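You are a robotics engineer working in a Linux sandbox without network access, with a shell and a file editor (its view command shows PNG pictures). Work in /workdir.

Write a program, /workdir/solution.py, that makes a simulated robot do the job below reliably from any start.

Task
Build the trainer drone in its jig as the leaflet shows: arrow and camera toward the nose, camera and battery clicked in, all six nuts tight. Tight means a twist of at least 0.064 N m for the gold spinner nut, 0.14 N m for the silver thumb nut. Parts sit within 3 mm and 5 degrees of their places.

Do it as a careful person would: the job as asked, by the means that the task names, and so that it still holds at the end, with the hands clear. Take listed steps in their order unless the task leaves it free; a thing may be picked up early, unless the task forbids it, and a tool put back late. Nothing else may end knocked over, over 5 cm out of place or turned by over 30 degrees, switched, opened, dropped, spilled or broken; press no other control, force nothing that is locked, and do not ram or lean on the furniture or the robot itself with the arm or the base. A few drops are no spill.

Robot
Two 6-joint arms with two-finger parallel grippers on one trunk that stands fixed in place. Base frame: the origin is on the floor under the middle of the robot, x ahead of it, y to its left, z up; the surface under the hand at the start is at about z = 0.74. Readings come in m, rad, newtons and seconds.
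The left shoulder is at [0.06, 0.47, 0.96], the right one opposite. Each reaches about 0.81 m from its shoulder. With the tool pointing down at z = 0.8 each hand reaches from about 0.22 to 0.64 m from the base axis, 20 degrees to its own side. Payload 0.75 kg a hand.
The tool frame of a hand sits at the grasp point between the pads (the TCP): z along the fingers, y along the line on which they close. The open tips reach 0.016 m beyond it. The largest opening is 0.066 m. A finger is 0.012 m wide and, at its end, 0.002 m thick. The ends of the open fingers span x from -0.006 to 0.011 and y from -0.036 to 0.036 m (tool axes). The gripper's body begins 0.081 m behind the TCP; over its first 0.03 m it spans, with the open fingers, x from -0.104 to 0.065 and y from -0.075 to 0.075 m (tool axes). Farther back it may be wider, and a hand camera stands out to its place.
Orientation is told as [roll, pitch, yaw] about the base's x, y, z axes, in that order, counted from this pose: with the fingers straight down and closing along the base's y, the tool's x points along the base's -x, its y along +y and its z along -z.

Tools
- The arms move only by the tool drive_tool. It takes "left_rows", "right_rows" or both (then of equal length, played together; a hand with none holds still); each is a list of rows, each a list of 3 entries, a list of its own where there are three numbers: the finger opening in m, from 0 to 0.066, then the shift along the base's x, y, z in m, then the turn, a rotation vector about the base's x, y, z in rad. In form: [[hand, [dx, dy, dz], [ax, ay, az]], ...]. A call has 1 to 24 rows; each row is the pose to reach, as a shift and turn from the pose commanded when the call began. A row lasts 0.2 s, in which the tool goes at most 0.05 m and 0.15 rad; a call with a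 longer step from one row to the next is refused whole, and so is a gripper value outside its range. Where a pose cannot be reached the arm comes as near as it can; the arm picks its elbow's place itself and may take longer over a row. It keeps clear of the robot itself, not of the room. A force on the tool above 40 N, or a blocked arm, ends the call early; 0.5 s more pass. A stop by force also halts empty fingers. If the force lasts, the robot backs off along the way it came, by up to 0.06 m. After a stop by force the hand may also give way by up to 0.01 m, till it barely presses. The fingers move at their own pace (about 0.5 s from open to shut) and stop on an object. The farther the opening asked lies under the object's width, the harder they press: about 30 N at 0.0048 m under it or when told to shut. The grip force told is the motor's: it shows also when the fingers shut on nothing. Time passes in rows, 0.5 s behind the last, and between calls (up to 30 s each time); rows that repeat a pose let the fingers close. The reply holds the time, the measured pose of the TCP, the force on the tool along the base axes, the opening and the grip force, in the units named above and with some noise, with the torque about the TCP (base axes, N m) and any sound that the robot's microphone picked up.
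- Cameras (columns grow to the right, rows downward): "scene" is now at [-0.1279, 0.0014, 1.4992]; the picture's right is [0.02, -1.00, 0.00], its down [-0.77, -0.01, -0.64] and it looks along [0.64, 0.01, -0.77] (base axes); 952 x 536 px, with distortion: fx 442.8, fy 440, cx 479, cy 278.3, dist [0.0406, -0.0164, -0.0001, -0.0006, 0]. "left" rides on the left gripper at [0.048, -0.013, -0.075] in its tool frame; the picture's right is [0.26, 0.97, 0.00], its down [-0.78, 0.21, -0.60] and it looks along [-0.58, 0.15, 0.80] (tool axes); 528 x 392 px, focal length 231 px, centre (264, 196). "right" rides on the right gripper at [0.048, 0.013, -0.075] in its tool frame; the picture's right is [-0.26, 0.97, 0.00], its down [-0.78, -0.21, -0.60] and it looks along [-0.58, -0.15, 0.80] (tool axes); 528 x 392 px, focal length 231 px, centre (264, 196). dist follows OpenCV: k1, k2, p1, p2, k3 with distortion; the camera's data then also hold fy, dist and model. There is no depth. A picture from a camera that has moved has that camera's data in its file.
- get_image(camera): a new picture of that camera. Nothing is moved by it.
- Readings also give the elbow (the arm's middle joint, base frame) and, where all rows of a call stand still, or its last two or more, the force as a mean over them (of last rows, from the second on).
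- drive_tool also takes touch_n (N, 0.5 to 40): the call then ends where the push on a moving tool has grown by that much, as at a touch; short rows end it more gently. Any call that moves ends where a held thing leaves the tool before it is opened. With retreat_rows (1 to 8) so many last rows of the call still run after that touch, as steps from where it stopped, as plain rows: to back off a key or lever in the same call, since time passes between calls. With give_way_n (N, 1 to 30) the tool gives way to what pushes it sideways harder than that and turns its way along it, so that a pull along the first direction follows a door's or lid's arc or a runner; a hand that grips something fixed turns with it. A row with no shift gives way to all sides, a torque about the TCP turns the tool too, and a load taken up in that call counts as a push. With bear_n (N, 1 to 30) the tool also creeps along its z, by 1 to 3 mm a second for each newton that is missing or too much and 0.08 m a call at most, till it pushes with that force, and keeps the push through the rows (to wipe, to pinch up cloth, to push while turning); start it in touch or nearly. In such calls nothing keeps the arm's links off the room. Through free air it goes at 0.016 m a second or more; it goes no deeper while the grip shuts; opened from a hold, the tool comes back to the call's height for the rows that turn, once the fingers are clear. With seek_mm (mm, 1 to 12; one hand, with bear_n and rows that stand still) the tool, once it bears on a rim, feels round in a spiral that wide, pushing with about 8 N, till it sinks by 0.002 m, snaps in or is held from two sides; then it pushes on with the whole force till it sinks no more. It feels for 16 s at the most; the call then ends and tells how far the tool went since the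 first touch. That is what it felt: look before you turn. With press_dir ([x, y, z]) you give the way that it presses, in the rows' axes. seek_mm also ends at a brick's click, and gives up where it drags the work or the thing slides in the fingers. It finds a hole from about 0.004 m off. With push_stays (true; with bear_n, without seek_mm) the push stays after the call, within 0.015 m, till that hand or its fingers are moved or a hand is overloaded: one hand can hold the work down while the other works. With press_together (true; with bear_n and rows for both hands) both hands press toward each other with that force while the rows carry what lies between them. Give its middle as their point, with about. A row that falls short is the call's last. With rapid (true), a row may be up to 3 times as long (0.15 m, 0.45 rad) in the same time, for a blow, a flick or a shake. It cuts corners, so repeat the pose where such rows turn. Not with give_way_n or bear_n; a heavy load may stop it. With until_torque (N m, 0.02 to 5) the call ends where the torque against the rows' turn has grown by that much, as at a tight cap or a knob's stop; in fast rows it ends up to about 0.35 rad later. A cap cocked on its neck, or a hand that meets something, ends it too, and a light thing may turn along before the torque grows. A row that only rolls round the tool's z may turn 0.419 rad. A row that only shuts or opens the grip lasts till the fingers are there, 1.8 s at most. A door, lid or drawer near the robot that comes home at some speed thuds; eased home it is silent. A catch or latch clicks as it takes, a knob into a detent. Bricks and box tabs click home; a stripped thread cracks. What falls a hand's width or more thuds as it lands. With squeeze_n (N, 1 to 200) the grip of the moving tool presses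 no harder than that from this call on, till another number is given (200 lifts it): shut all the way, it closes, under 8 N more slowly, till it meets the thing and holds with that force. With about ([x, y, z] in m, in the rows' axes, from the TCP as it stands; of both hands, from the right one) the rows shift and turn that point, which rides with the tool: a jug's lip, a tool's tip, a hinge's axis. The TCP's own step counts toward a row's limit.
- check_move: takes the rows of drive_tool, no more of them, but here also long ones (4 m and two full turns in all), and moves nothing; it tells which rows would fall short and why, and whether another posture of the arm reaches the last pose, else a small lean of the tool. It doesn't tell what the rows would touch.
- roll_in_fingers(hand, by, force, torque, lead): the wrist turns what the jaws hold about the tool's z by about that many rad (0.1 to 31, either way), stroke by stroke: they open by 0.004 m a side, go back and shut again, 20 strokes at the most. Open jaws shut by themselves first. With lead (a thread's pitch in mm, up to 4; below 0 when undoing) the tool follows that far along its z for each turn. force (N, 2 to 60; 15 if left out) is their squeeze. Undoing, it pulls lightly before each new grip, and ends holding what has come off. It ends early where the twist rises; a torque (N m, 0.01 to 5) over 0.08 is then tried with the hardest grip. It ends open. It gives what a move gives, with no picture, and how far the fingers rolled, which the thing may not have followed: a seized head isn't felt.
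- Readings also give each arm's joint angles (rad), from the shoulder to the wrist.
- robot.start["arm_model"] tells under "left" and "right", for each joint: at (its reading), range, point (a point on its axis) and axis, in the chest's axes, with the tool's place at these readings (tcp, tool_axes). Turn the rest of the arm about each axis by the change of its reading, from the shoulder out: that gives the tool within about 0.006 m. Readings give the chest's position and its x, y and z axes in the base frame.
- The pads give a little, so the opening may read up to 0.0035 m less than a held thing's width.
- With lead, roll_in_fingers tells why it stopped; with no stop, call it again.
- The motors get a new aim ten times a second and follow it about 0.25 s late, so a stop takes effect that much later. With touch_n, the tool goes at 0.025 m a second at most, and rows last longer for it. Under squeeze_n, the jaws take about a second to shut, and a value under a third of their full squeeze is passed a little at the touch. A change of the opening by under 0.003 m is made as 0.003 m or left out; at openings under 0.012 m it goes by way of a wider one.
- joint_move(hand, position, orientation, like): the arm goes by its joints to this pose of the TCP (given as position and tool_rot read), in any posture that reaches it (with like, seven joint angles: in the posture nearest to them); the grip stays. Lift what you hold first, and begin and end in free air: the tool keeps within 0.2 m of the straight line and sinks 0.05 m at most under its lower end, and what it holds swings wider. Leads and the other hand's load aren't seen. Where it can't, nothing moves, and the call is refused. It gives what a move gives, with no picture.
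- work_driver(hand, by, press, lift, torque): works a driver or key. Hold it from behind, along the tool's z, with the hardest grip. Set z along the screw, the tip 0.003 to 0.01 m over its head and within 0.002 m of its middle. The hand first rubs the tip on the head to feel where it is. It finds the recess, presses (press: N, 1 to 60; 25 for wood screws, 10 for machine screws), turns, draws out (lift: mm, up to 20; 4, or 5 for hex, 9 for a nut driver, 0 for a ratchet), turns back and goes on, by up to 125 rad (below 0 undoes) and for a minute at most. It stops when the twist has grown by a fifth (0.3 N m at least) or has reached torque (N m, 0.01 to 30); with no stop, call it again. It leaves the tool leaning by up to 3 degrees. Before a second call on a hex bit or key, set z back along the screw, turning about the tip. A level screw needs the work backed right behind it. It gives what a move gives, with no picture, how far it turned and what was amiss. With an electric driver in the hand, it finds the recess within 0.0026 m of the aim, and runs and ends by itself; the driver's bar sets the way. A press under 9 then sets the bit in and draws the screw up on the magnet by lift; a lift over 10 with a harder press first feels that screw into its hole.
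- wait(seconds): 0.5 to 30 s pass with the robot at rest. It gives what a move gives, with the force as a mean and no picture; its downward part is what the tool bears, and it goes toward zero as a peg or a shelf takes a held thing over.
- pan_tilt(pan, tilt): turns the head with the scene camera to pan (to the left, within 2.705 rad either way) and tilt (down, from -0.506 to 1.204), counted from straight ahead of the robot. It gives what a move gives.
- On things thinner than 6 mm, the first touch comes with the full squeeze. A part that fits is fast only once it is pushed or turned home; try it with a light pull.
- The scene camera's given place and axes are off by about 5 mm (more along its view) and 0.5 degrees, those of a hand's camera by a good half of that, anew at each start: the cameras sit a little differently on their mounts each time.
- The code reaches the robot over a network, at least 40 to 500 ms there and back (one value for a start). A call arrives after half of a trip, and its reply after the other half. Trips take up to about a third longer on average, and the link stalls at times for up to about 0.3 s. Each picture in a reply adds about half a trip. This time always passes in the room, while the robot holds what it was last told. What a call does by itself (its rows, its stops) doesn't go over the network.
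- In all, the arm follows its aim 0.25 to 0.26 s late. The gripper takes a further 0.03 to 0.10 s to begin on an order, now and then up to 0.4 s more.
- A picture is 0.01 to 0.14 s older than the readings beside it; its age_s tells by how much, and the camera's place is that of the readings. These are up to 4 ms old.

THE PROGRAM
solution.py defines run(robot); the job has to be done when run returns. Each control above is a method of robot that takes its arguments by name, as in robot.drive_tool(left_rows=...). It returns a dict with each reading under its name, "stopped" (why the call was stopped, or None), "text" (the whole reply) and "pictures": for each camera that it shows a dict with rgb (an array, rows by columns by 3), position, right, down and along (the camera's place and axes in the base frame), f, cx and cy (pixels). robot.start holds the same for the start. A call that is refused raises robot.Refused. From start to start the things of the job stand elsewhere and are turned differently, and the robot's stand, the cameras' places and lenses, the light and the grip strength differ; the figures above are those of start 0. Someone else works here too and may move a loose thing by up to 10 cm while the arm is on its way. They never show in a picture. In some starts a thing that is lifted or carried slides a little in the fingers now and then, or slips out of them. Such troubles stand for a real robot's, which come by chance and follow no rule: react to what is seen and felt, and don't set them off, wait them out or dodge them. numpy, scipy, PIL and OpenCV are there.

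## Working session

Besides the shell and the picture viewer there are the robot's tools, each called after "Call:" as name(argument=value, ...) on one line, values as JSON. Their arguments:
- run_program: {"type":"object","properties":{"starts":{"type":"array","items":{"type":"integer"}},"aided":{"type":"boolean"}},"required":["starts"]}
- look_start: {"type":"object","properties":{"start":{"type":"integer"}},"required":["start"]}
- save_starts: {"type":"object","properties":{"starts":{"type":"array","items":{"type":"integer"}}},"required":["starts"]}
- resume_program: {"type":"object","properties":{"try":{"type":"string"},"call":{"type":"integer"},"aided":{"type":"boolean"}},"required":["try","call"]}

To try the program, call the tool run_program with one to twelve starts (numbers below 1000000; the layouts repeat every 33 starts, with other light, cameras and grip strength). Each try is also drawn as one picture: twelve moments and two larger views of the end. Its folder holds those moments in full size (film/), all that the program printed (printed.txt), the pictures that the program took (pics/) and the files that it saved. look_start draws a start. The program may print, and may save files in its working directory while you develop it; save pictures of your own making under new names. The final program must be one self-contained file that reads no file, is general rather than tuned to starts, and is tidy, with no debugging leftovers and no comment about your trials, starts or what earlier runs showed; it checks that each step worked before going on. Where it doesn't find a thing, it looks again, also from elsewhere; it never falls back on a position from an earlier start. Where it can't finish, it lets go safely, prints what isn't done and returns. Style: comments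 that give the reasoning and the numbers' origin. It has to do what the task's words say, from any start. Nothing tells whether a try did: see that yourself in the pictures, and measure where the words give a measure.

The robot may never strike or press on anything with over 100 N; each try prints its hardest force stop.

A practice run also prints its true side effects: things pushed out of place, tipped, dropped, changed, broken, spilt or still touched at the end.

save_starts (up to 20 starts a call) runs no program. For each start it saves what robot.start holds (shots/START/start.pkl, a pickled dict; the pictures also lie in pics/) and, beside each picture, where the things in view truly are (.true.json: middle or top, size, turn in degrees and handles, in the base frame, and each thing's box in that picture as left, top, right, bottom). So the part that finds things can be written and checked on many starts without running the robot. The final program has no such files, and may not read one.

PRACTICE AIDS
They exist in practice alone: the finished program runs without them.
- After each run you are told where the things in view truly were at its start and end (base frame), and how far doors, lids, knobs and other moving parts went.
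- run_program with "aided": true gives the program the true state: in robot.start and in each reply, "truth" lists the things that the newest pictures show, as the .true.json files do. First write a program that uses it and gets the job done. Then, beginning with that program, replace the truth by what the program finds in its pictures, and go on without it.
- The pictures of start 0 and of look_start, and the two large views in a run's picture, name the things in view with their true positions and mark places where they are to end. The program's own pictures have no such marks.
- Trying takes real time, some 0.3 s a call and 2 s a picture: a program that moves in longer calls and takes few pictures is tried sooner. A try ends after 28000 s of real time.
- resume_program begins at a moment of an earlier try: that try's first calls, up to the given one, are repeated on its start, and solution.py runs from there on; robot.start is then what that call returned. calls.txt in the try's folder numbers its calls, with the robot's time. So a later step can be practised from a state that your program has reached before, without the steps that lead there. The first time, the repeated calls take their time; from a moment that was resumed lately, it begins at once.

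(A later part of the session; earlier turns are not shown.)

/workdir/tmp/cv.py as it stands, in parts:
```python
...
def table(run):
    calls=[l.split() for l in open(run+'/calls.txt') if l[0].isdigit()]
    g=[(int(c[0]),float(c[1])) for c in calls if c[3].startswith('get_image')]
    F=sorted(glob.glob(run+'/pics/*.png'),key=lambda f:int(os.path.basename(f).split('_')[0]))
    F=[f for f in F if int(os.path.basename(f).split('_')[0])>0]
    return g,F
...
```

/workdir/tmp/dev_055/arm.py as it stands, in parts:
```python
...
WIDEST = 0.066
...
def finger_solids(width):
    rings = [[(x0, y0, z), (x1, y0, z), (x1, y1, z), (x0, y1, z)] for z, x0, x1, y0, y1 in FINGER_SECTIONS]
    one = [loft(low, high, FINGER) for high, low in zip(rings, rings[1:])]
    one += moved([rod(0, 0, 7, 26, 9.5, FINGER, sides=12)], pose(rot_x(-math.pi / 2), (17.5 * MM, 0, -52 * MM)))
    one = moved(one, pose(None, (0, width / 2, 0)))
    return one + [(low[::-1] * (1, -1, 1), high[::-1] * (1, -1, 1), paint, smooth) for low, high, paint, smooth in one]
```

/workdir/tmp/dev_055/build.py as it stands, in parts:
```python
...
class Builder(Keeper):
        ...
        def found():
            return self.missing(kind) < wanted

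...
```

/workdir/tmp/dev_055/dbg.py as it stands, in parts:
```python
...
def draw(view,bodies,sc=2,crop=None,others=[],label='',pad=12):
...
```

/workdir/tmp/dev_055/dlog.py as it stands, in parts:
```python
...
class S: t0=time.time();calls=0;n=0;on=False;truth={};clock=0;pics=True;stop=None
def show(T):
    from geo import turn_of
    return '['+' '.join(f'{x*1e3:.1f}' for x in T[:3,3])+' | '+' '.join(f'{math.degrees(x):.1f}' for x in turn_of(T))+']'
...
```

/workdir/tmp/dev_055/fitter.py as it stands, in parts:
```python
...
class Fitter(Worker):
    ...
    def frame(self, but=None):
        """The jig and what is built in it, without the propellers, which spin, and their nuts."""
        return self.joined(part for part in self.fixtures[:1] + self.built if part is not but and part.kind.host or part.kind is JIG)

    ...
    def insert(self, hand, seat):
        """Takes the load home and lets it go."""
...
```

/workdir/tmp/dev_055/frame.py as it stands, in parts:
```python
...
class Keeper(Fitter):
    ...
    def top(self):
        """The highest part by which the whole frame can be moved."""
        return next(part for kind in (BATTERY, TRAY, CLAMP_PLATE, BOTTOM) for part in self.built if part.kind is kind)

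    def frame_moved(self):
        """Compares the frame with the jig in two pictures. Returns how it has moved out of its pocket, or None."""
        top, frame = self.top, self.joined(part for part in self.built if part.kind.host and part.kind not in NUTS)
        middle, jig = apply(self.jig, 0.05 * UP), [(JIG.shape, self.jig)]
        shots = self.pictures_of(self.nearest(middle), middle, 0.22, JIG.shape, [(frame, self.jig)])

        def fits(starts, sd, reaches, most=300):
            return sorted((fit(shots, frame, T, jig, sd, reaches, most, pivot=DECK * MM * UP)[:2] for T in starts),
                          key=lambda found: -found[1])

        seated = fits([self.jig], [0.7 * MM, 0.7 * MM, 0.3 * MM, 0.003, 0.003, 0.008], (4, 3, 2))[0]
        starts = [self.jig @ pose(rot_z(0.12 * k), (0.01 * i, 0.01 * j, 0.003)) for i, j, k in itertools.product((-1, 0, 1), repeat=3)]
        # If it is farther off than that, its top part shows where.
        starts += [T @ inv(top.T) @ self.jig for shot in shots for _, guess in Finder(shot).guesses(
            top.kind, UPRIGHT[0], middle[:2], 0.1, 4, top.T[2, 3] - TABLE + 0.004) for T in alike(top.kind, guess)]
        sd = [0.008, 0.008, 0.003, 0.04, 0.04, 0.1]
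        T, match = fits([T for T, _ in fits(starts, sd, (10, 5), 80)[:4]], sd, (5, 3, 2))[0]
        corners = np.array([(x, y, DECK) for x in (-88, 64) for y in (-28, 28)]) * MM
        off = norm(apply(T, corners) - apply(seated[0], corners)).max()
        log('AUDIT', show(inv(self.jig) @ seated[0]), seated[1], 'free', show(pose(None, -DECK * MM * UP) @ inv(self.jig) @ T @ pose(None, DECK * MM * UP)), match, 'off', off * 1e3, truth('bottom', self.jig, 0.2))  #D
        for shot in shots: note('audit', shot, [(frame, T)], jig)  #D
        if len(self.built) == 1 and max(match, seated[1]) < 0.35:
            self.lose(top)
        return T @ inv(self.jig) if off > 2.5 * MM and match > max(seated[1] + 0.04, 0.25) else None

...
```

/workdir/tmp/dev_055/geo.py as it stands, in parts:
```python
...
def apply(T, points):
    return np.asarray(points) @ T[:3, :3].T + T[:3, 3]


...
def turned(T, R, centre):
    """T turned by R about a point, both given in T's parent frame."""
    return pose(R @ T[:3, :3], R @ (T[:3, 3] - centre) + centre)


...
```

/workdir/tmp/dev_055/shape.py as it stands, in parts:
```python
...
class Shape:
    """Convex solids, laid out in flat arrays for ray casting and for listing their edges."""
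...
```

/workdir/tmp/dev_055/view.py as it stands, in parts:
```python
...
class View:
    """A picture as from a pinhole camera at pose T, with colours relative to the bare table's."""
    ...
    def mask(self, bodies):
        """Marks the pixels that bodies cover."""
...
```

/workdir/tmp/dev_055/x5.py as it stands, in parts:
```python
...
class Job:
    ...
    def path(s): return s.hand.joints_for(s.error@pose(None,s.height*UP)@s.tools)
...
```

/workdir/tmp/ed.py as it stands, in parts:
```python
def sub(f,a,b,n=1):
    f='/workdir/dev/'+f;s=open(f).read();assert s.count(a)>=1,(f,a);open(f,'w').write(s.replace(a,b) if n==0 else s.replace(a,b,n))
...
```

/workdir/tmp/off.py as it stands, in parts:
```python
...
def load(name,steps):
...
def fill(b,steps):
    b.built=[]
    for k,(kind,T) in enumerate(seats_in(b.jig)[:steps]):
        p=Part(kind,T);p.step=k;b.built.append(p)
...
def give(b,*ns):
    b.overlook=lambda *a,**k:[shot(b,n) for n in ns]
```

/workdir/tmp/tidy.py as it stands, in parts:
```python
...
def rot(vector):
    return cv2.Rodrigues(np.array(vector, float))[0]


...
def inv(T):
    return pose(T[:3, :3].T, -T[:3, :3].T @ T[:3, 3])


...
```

```bash
cd /workdir; cat dev/dbg.py | head -40; python - <<'E'
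import sys;sys.path.insert(0,'tmp')
from cv import table
import os
g,F=table('runs/055_start175')
for (n,t),f in list(zip(g[::-1],F[::-1]))[::-1]:
    if 5850<t<5900 or 6100<t<6130 or 6580<t<6690 or 6980<t<7100 or 3637<t<3700: print(int(t),os.path.basename(f)[:-4],end='; ')
E
for s in 049_start142:1500,1600 051_start153:1560,1700 054_start160:1820,1930; do f=runs/${s%%:*}/out.txt; r=${s##*:}; echo; echo == $f; awk -v a=${r%,*} -v b=${r#*,} '$1>=a && $1<=b' $f | grep "nut\|TIGHT\|AUDIT\|FEEL\|raised" | cut -c1-170; done
```

```text
from view import *
import pickle,sys,glob
sys.path.insert(0,'/workdir/tmp')
from mont import mont
np.set_printoptions(precision=4,suppress=True,linewidth=200)
def draw(view,bodies,sc=2,crop=None,others=[],label='',pad=12):
    im=np.clip(view.image[...,::-1]*165,0,255).astype(np.uint8)
    O=[Outline(view,s,T,[b for b in bodies if b[1] is not T]+others,1500) for s,T in bodies]
    if isinstance(crop,str):
        uv=np.vstack([o.uv for o in O]+[np.zeros((0,2))])
        crop=None if len(uv)==0 else np.r_[np.maximum(uv.min(0)-pad,0),np.minimum(uv.max(0)+pad,view.size)].astype(int)
    if crop is None: crop=(0,0,*view.size)
    if sc>20: sc=sc/max(crop[2]-crop[0],crop[3]-crop[1])
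    im=cv2.resize(im[crop[1]:crop[3],crop[0]:crop[2]],None,fx=sc,fy=sc,interpolation=cv2.INTER_CUBIC)
    for o,col in zip(O,[(0,255,0),(255,0,255),(255,255,0),(0,255,255)]*9):
        for u in o.uv:
            u=np.rint((u-crop[:2]+0.5)*sc-0.5).astype(int)
            if 0<=u[0]<im.shape[1] and 0<=u[1]<im.shape[0]: im[u[1],u[0]]=col; im[u[1],u[0]-1]=col if sc>3 else im[u[1],u[0]-1]
    cv2.putText(im,str(label),(3,12),0,0.4,(0,0,255),1)
    return im
def loadpics(run):
    return [l for l in pickle.load(open(glob.glob(f'/workdir/runs/{run}*')[0]+'/log.pkl','rb')) if l[1].startswith('pic')]
def finger_cover(L,h):
    a=np.max([l[2]['rgb'].max(2) for l in L if l[0]==h],0);m=(np.percentile([l[2]['rgb'].max(2) for l in L if l[0]==h],80,axis=0)<75).astype(np.uint8)
    m=cv2.morphologyEx(m,cv2.MORPH_CLOSE,np.ones((9,9)));return cv2.dilate(m,np.ones((7,7)))
def align(v,S,T,others=[],rng=24,st=6,top=6,sd=[.01,.01,.01,.08,.08,.08],rolls=(-0.05,0,0.05)):
    """coarse: turn about the camera to maximise paint likeness"""
    o=Outline(v,S,T,others,400);P=apply(T,o.points);res=[]
    for r in rolls:
      for du in range(-rng,rng+1,st):
        for dv in range(-rng,rng+1,st):
            R=rot(v.T[:3,:3]@[dv/v.f,du/v.f,r]);uv=v.pixels((P-v.eye)@R.T+v.eye)
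            c=v.colours(np.stack([uv-2*o.across,uv+2*o.across]));k=(o.paints!=UNKNOWN)
            w=1+3*(SCATTER[o.paints]>0.2)+2*(LIGHT[o.paints]<0.5)
            res.append(((likeness(c,o.paints)*w*k).sum(),turned(T,R,v.eye)))
    res.sort(key=lambda x:-x[0])
    out=[fit([v],S,t,others,sd,(8,5,3,2)) for _,t in res[:top]]
    return max(out,key=lambda x:x[1])
def bundle(build,p,free,views,Ts,iters=6,reach=(4,3,2,2,2,2),prior=3.0,others=None,ties=None):
    p=dict(p);p0=dict(p);Ts=list(Ts);n=len(free)
3648 1478_left; 3653 1480_left; 3672 1487_left; 3675 1489_left; 3679 1491_left; 5854 2235_scene; 5887 2240_left; 5891 2242_left; 6103 2337_right; 6124 2345_left; 6129 2347_left; 6582 2571_left; 6617 2575_left; 6621 2577_left; 6628 2579_left; 6632 2581_left; 6637 2583_left; 6640 2585_left; 6682 2600_left; 6686 2602_left; 7004 2738_left; 7008 2740_left; 7015 2742_left; 7019 2744_left; 7026 2747_left; 7029 2749_left; 7062 2763_left; 7067 2765_left; 7073 2767_left; 7077 2769_left; 7085 2772_left; 7088 2774_left; 
== runs/049_start142/out.txt
1513 nut 0.75 -> [-2.2 -1.7  1.5] 
1530 nut 0.83 -> [-3.4 -2.9  1.6] 
1542   FEEL [ 0.01  0.07  0.12  0.25  0.06 -0.05]
1547 TIGHT 3.08 
1547 TROUBLE the spinner nut is not down on its seat 
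1551 nut 3.08 -> [-2.3 -0.3  2.4] 
1555 nut 2.42 -> [-0.3 -0.6  1.1] 
1566 nut 0.25 -> [-0.3 -0.4  1.2] 
1569 nut 1.16 -> [-1.3 -1.1  1.2] 
1573 nut 1.22 -> [-1.4 -0.7  2.1] 
1594 nut 1.22 -> [-3.5 -2.9  1.9] 

== runs/051_start153/out.txt
1565 nut 0.00 -> [-0.8 -0.1  0.9] 
1577   FEEL [-0.05  0.15 -0.01 -0.03 -0.04  0.04]
1590 nut 0.00 -> [-1.3 -0.7  1. ] 
1602   FEEL [-0.07 -0.06  0.01 -0.06  0.04  0.04]
1615 nut 0.00 -> [-0.7 -0.6  0.6] 
1620 TIGHT 3.14 
1620 TROUBLE the spinner nut is not down on its seat 
1624 nut 3.14 -> [-2.1  0.2  2.3] 
1629 nut 2.28 -> [-2.1 -1.5  0.8] 
1640 nut 0.30 -> [-2.1 -1.4  0.7] 
1651 nut 0.20 -> [-2.  -1.3  0.9] 
1655 nut 0.88 -> [-0.6 -0.1  0.8] 
1659 nut 0.85 -> [-1.3 -0.3  1.1] 
1680 nut 0.24 -> [-1.1 -0.4  0.8] 

== runs/054_start160/out.txt
1821 nut -0.11 -> [-0.5  0.1  0. ] 
1833   FEEL [-0.11  0.01  0.22 -0.09 -0.1   0.04]
1846 nut 0.00 -> [-2.7 -2.2 -0.1] 
1858   FEEL [ 0.08  0.02 -0.06 -0.18  0.    0.07]
1863 TIGHT 3.94 
1863 TROUBLE the spinner nut is not down on its seat 
1872 AUDIT [-0.2 -0.4 0.7 | 0.2 -0.2 -0.5] 0.41 free [-0.4 -0.5 0.9 | 0.1 0.0 -0.8] 0.41 off 0.78 ([0.543, 0.0], 0.764, -90.0, 0)
1877 nut 3.94 -> [-2.4 -0.9  3.2] 
1881 nut 3.24 -> [-0.6  0.5  1.3] 
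1900 nut 0.17 -> [-1.   0.3  1.3] 
1903 nut 1.34 -> [-1.3 -2.   0.7] 
1907 nut 0.65 -> [-3.3 -2.9 -0.3] 
1928 nut -0.25 -> [-3.6 -3.3 -0.1] 
```

```bash
cd /workdir/tmp; cat > o2.py <<'E'
from off import *
import dbg,frame as F
b=load('055_start175',17);dlog.S.on=True;dlog.S.pics=False
ims=[]
def note(tag,shot,bodies,others=[]): ims.append(dbg.draw(shot,bodies+others,1.25))
F.note=note
for ns in ((2009,2011),(2240,2242),(2345,2347),(2575,2577),(2738,2740)):
    give(b,*ns);t=time.time();m=b.frame_moved();print(ns,m is None or show(m),time.time()-t)
cv2.imwrite('m.png',np.vstack([np.hstack(ims[i:i+2]) for i in range(0,6,2)]))
E
python o2.py
```

```text
   0 AUDIT [-0.1 -0.0 -0.7 | -0.0 0.0 -0.2] 0.10 free [32.6 43.9 4.3 | -2.3 -3.1 -12.1] 0.22 off 73.49 
(2009, 2011) True 2.2110588550567627
   0 AUDIT [-0.2 0.1 -0.3 | 0.1 0.3 -0.1] 0.11 free [32.2 42.9 4.6 | -3.5 -3.0 -13.1] 0.24 off 74.09 
(2240, 2242) True 2.2624335289001465
   0 AUDIT [-0.4 0.4 -0.4 | 0.2 0.2 -0.1] 0.11 free [28.7 45.5 3.3 | -4.0 -0.6 -9.4] 0.23 off 68.45 
(2345, 2347) True 2.2486889362335205
   0 AUDIT [0.2 -1.1 -0.0 | -0.3 0.1 -0.1] 0.13 free [29.9 45.7 3.6 | -4.2 -1.9 -14.4] 0.23 off 77.89 
(2575, 2577) True 2.2219057083129883
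   0 AUDIT [-0.1 0.1 0.3 | 0.1 0.1 0.2] 0.12 free [29.7 12.5 6.1 | 1.1 -3.0 4.0] 0.39 off 36.69 
(2738, 2740) [71.5 -6.7 -19.4 | 1.1 -3.0 4.0] 2.189289093017578
```

View /workdir/tmp/m.png

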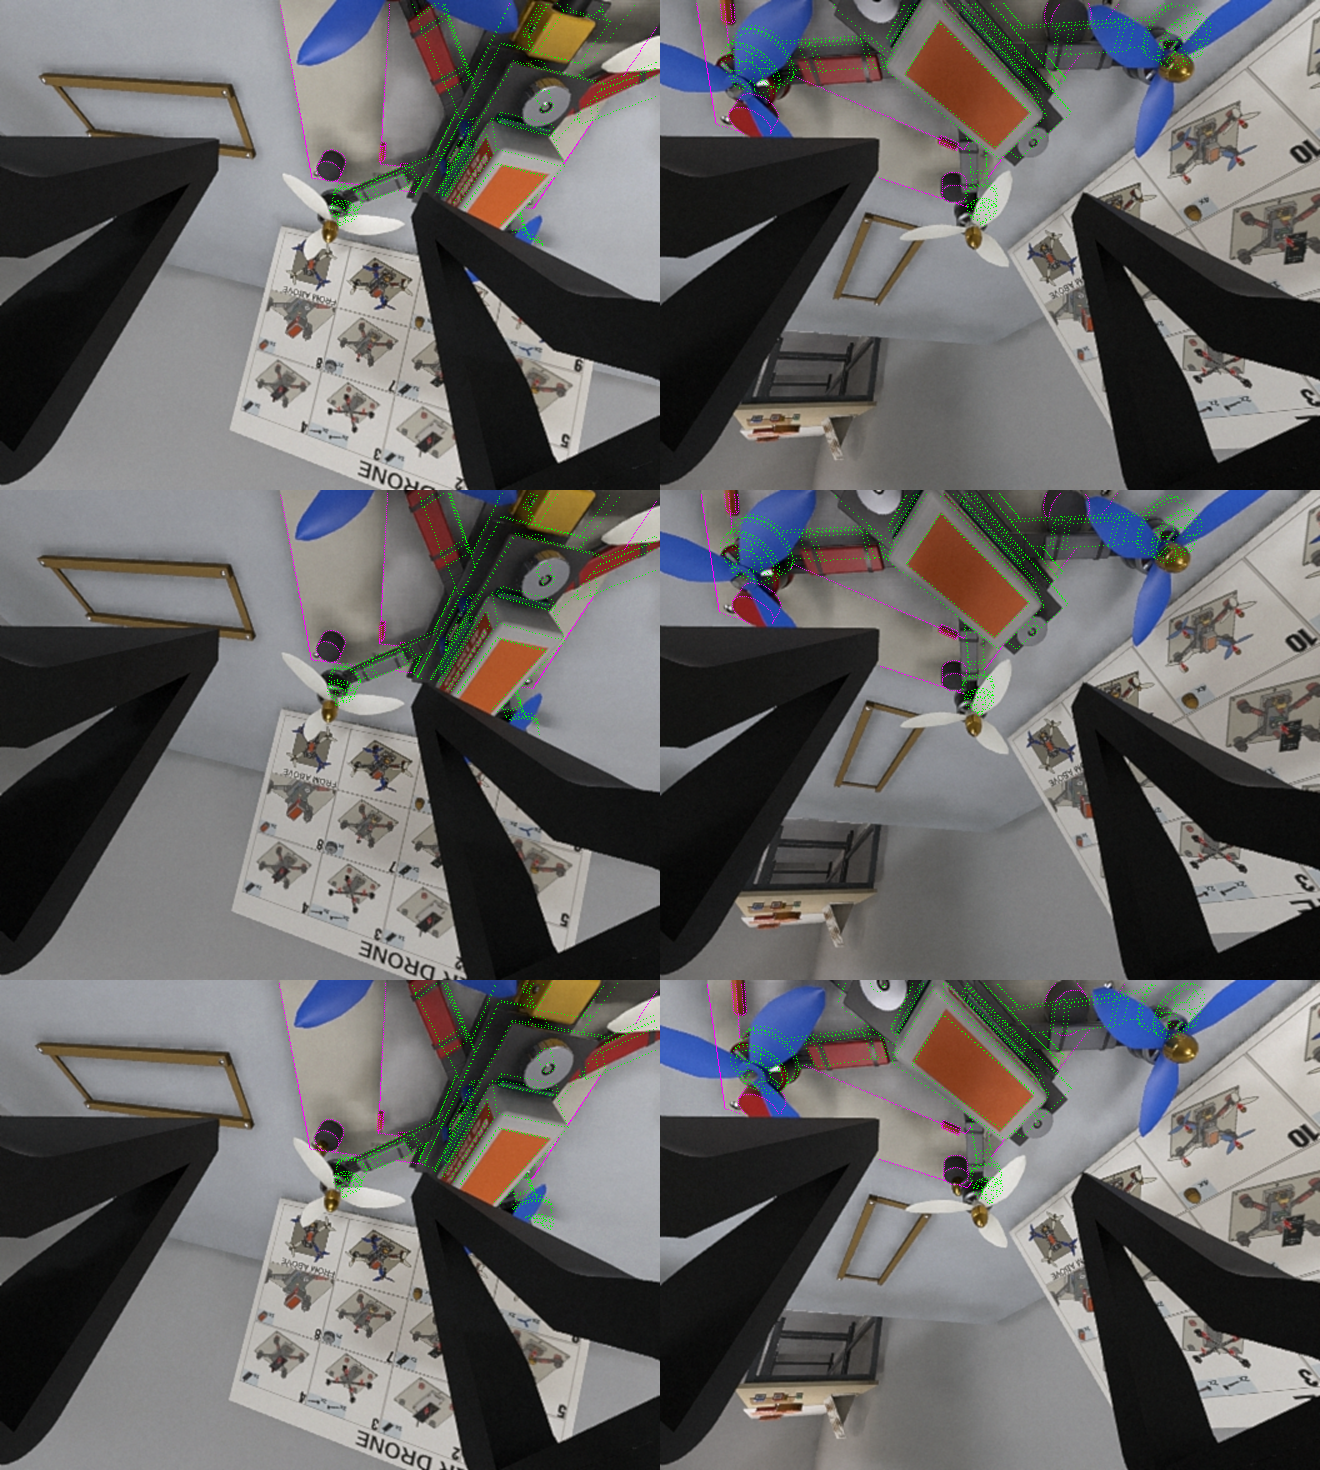

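```bash
cd /workdir/tmp; ls ../runs/054_start167/notes | grep -c audit; ls ../runs/054_start1*/notes/*audit* | wc -l; python - <<'E'
from ed import *
sub('../dev/frame.py' if False else 'frame','''        sd = [0.008, 0.008, 0.003, 0.04, 0.04, 0.1]
        T, match = fits([T for T, _ in fits(starts, sd, (10, 5), 80)[:4]], sd, (5, 3, 2))[0]
''','''        sd, T, match = [0.008, 0.008, 0.003, 0.04, 0.04, 0.1], self.jig, 0.0
        # A frame that is found whole matches by 0.35 or more. A fit under that may have caught the top part alone.
        for _ in range(4):
            if match < 0.35:
                T, match = max((T, match), *fits([T for T, _ in fits(starts, sd, (10, 5), 80)[:4]], sd, (5, 3, 2)),
                               key=lambda found: found[1])
                pivot = apply(T @ inv(self.jig), top.middle)
                starts = [turned(T, rot(turn), pivot) for turn in itertools.product((-0.08, 0, 0.08), (-0.08, 0, 0.08), (-0.12, 0, 0.12))]
''') if 0 else print(open('ed.py').read())
E
```

```text
82
730
def sub(f,a,b,n=1):
    f='/workdir/dev/'+f;s=open(f).read();assert s.count(a)>=1,(f,a);open(f,'w').write(s.replace(a,b) if n==0 else s.replace(a,b,n))
def cut(f,a,b,new):
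    f='/workdir/dev/'+f;s=open(f).read();i=s.index(a);j=s.index(b,i);open(f,'w').write(s[:i]+new+s[j:])
```

```bash
cd /workdir/tmp; python - <<'E'
from ed import *
sub('frame.py','''        sd = [0.008, 0.008, 0.003, 0.04, 0.04, 0.1]
        T, match = fits([T for T, _ in fits(starts, sd, (10, 5), 80)[:4]], sd, (5, 3, 2))[0]
''','''        sd, T, match = [0.008, 0.008, 0.003, 0.04, 0.04, 0.1], self.jig, 0.0
        # A frame that is found whole matches by 0.35 or more. A fit under that may have caught the top part alone.
        for _ in range(4):
            if match < 0.35:
                T, match = max((T, match), *fits([T for T, _ in fits(starts, sd, (10, 5), 80)[:4]], sd, (5, 3, 2)),
                               key=lambda found: found[1])
                pivot = apply(T @ inv(self.jig), top.middle)
                starts = [turned(T, rot(turn), pivot) for turn in itertools.product((-0.08, 0, 0.08), (-0.08, 0, 0.08), (-0.12, 0, 0.12))]
''')
E
python o2.py; cat > o3.py <<'E'
"""saved audits of aided runs through the present frame_moved"""
from off import *
import frame as F,re
F.note=lambda *a,**k:None
b=load('055_start175',20);dlog.S.on=True;dlog.S.pics=False
def view(f):
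    v,bodies,others=pickle.load(open(f,'rb'));w=View.__new__(View);w.__dict__.update(v);w.covered=np.zeros(v['rgb'].shape[:2],np.uint8)
    h=b.hands[0];fing=Shape(finger_solids(WIDEST));w.covered=cv2.dilate(w.mask([(fing,w.T@inv(h.mount))]),np.ones((9,9),np.uint8))|cv2.dilate(w.mask([(fing,w.T@inv(b.hands[1].mount))]),np.ones((9,9),np.uint8))
    return w,others[0][1]
for a in sys.argv[1:]:
    run,call,steps=a.split(':');fs=sorted(glob.glob(f'/workdir/runs/{run}/notes/{int(call):04d}_*audit*'))
    vs=[view(f) for f in fs];b.jig=vs[0][1];fill(b,int(steps));b.pictures_of=lambda *a,**k:[v for v,_ in vs]
    print(a,show(b.jig),[l.strip() for l in open(f'/workdir/runs/{run}/out.txt') if l.startswith(f'{int(call):4d} AUDIT')][0][:200]);b.frame_moved()
E
python o3.py 054_start167:{2275,2322,2345,2394,2461,2555,2559}:20 054_start166:2085:20
```

```text
   0 AUDIT [-0.1 -0.0 -0.7 | -0.0 0.0 -0.2] 0.10 free [33.0 34.8 7.7 | -10.0 -4.8 -13.8] 0.34 off 68.60 
(2009, 2011) [94.2 10.6 -28.6 | -10.0 -4.8 -13.8] 5.115593910217285
   0 AUDIT [-0.2 0.1 -0.3 | 0.1 0.3 -0.1] 0.11 free [31.3 35.3 7.1 | -10.0 -3.0 -13.5] 0.34 off 67.62 
(2240, 2242) [68.3 13.1 -15.5 | -10.1 -3.0 -13.5] 5.500031471252441
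   0 AUDIT [-0.4 0.4 -0.4 | 0.2 0.2 -0.1] 0.11 free [33.0 39.2 5.1 | -9.3 -4.8 -12.2] 0.39 off 70.00 
(2345, 2347) [94.0 12.2 -31.0 | -9.3 -4.7 -12.2] 3.089930295944214
   0 AUDIT [0.2 -1.1 -0.0 | -0.3 0.1 -0.1] 0.13 free [33.1 39.2 4.8 | -9.4 -4.8 -12.2] 0.39 off 70.63 
(2575, 2577) [94.2 11.3 -31.2 | -9.4 -4.7 -12.2] 3.102508783340454
   0 AUDIT [-0.1 0.1 0.3 | 0.1 0.1 0.2] 0.12 free [29.7 12.5 6.1 | 1.1 -3.0 4.0] 0.39 off 36.69 
(2738, 2740) [71.5 -6.7 -19.4 | 1.1 -3.0 4.0] 2.114758014678955
054_start167:2275:20 [504.6 -96.4 740.0 | 0.0 0.0 0.3] 2275 AUDIT [-0.0 0.1 -0.0 | 0.1 -0.1 0.4] 0.21 free [-16.5 11.0 4.9 | 0.6 3.5 -0.4] 0.35 off 22.88 ([0.476, -0.09], 0.764, -88.0, 3)
   0 AUDIT [-0.3 0.6 0.0 | 0.4 0.1 0.5] 0.21 free [-20.1 9.1 6.5 | -1.2 5.8 2.3] 0.40 off 25.61 
054_start167:2322:20 [504.6 -96.4 740.0 | 0.0 0.0 0.3] 2322 AUDIT [-0.2 0.5 -0.1 | -0.2 -0.0 -0.4] 0.22 free [-16.7 2.3 4.7 | 1.5 2.9 0.9] 0.34 off 19.71 ([0.476, -0.099], 0.764, -87.0, 3)
   0 AUDIT [-0.2 0.2 -0.3 | -0.1 -0.0 0.0] 0.22 free [-19.9 0.7 5.2 | -0.5 5.5 4.3] 0.37 off 25.99 
054_start167:2345:20 [504.6 -96.4 740.0 | 0.0 0.0 0.3] 2345 AUDIT [0.6 0.6 0.0 | 0.0 -0.0 0.2] 0.21 free [-1.8 2.8 10.9 | 0.1 0.5 -2.3] 0.28 off 13.63 ([0.488, -0.118], 0.764, -69.0, 3)
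   0 AUDIT [-0.2 0.4 -0.1 | -0.3 0.0 0.3] 0.21 free [-5.5 1.3 10.5 | -1.5 3.7 -2.5] 0.30 off 18.74 
054_start167:2394:20 [504.6 -96.4 740.0 | 0.0 0.0 0.3] 2394 AUDIT [0.3 0.2 -0.3 | 0.0 0.3 -0.3] 0.22 free [-2.0 5.6 10.6 | 1.5 1.4 0.1] 0.29 off 14.29 ([0.489, -0.121], 0.764, -68.0, 3)
   0 AUDIT [0.6 -0.1 0.1 | -0.2 0.3 -0.3] 0.22 free [-3.8 1.9 10.4 | -1.7 3.2 0.6] 0.30 off 15.95 
054_start167:2461:20 [504.6 -96.4 740.0 | 0.0 0.0 0.3] 2461 AUDIT [0.4 0.4 -0.4 | -0.2 0.2 -0.3] 0.21 free [-0.9 6.1 10.4 | 2.7 1.4 -0.6] 0.29 off 15.31 ([0.49, -0.122], 0.764, -67.0, 3)
   0 AUDIT [0.1 1.0 -0.3 | -0.4 -0.3 -0.4] 0.21 free [-1.9 4.4 10.2 | 1.2 2.3 1.4] 0.29 off 15.42 
054_start167:2555:20 [504.6 -96.4 740.0 | 0.0 0.0 0.3] 2555 AUDIT [-0.4 0.1 -0.0 | 0.1 -0.1 0.1] 0.20 free [10.5 -10.7 -0.8 | 0.3 1.8 2.2] 0.22 off 18.41 ([0.491, -0.124], 0.764, -66.0, 3)
   0 AUDIT [-0.2 0.1 -0.3 | -0.0 -0.0 0.2] 0.21 free [0.8 -13.6 -10.3 | -1.2 10.3 23.0] 0.26 off 49.97 
054_start167:2559:20 [504.6 -96.4 740.0 | 0.0 0.0 0.3] 2559 AUDIT [-0.2 0.6 0.2 | 0.4 0.0 0.1] 0.20 free [-69.8 -45.6 3.1 | -1.3 -1.3 -20.7] 0.22 off 107.39 ([0.491, -0.124], 0.764, -66.0, 3)
   0 AUDIT [-0.7 -0.2 -0.3 | 0.0 -0.0 -0.3] 0.20 free [1.5 -16.9 -9.5 | -4.2 6.7 22.9] 0.26 off 53.15 
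054_start166:2085:20 [450.8 102.8 740.0 | 0.0 0.0 0.4] 2085 AUDIT [-0.9 -0.5 0.1 | 0.0 0.1 0.2] 0.09 free [13.4 33.0 5.9 | -5.3 0.2 10.2] 0.45 off 49.20 ([0.456, 0.134], 0.766, -80.0, 5)
   0 AUDIT [-0.7 -0.5 -0.4 | 0.0 0.2 0.7] 0.09 free [13.3 33.5 5.6 | -5.5 0.1 9.7] 0.44 off 48.59 
```

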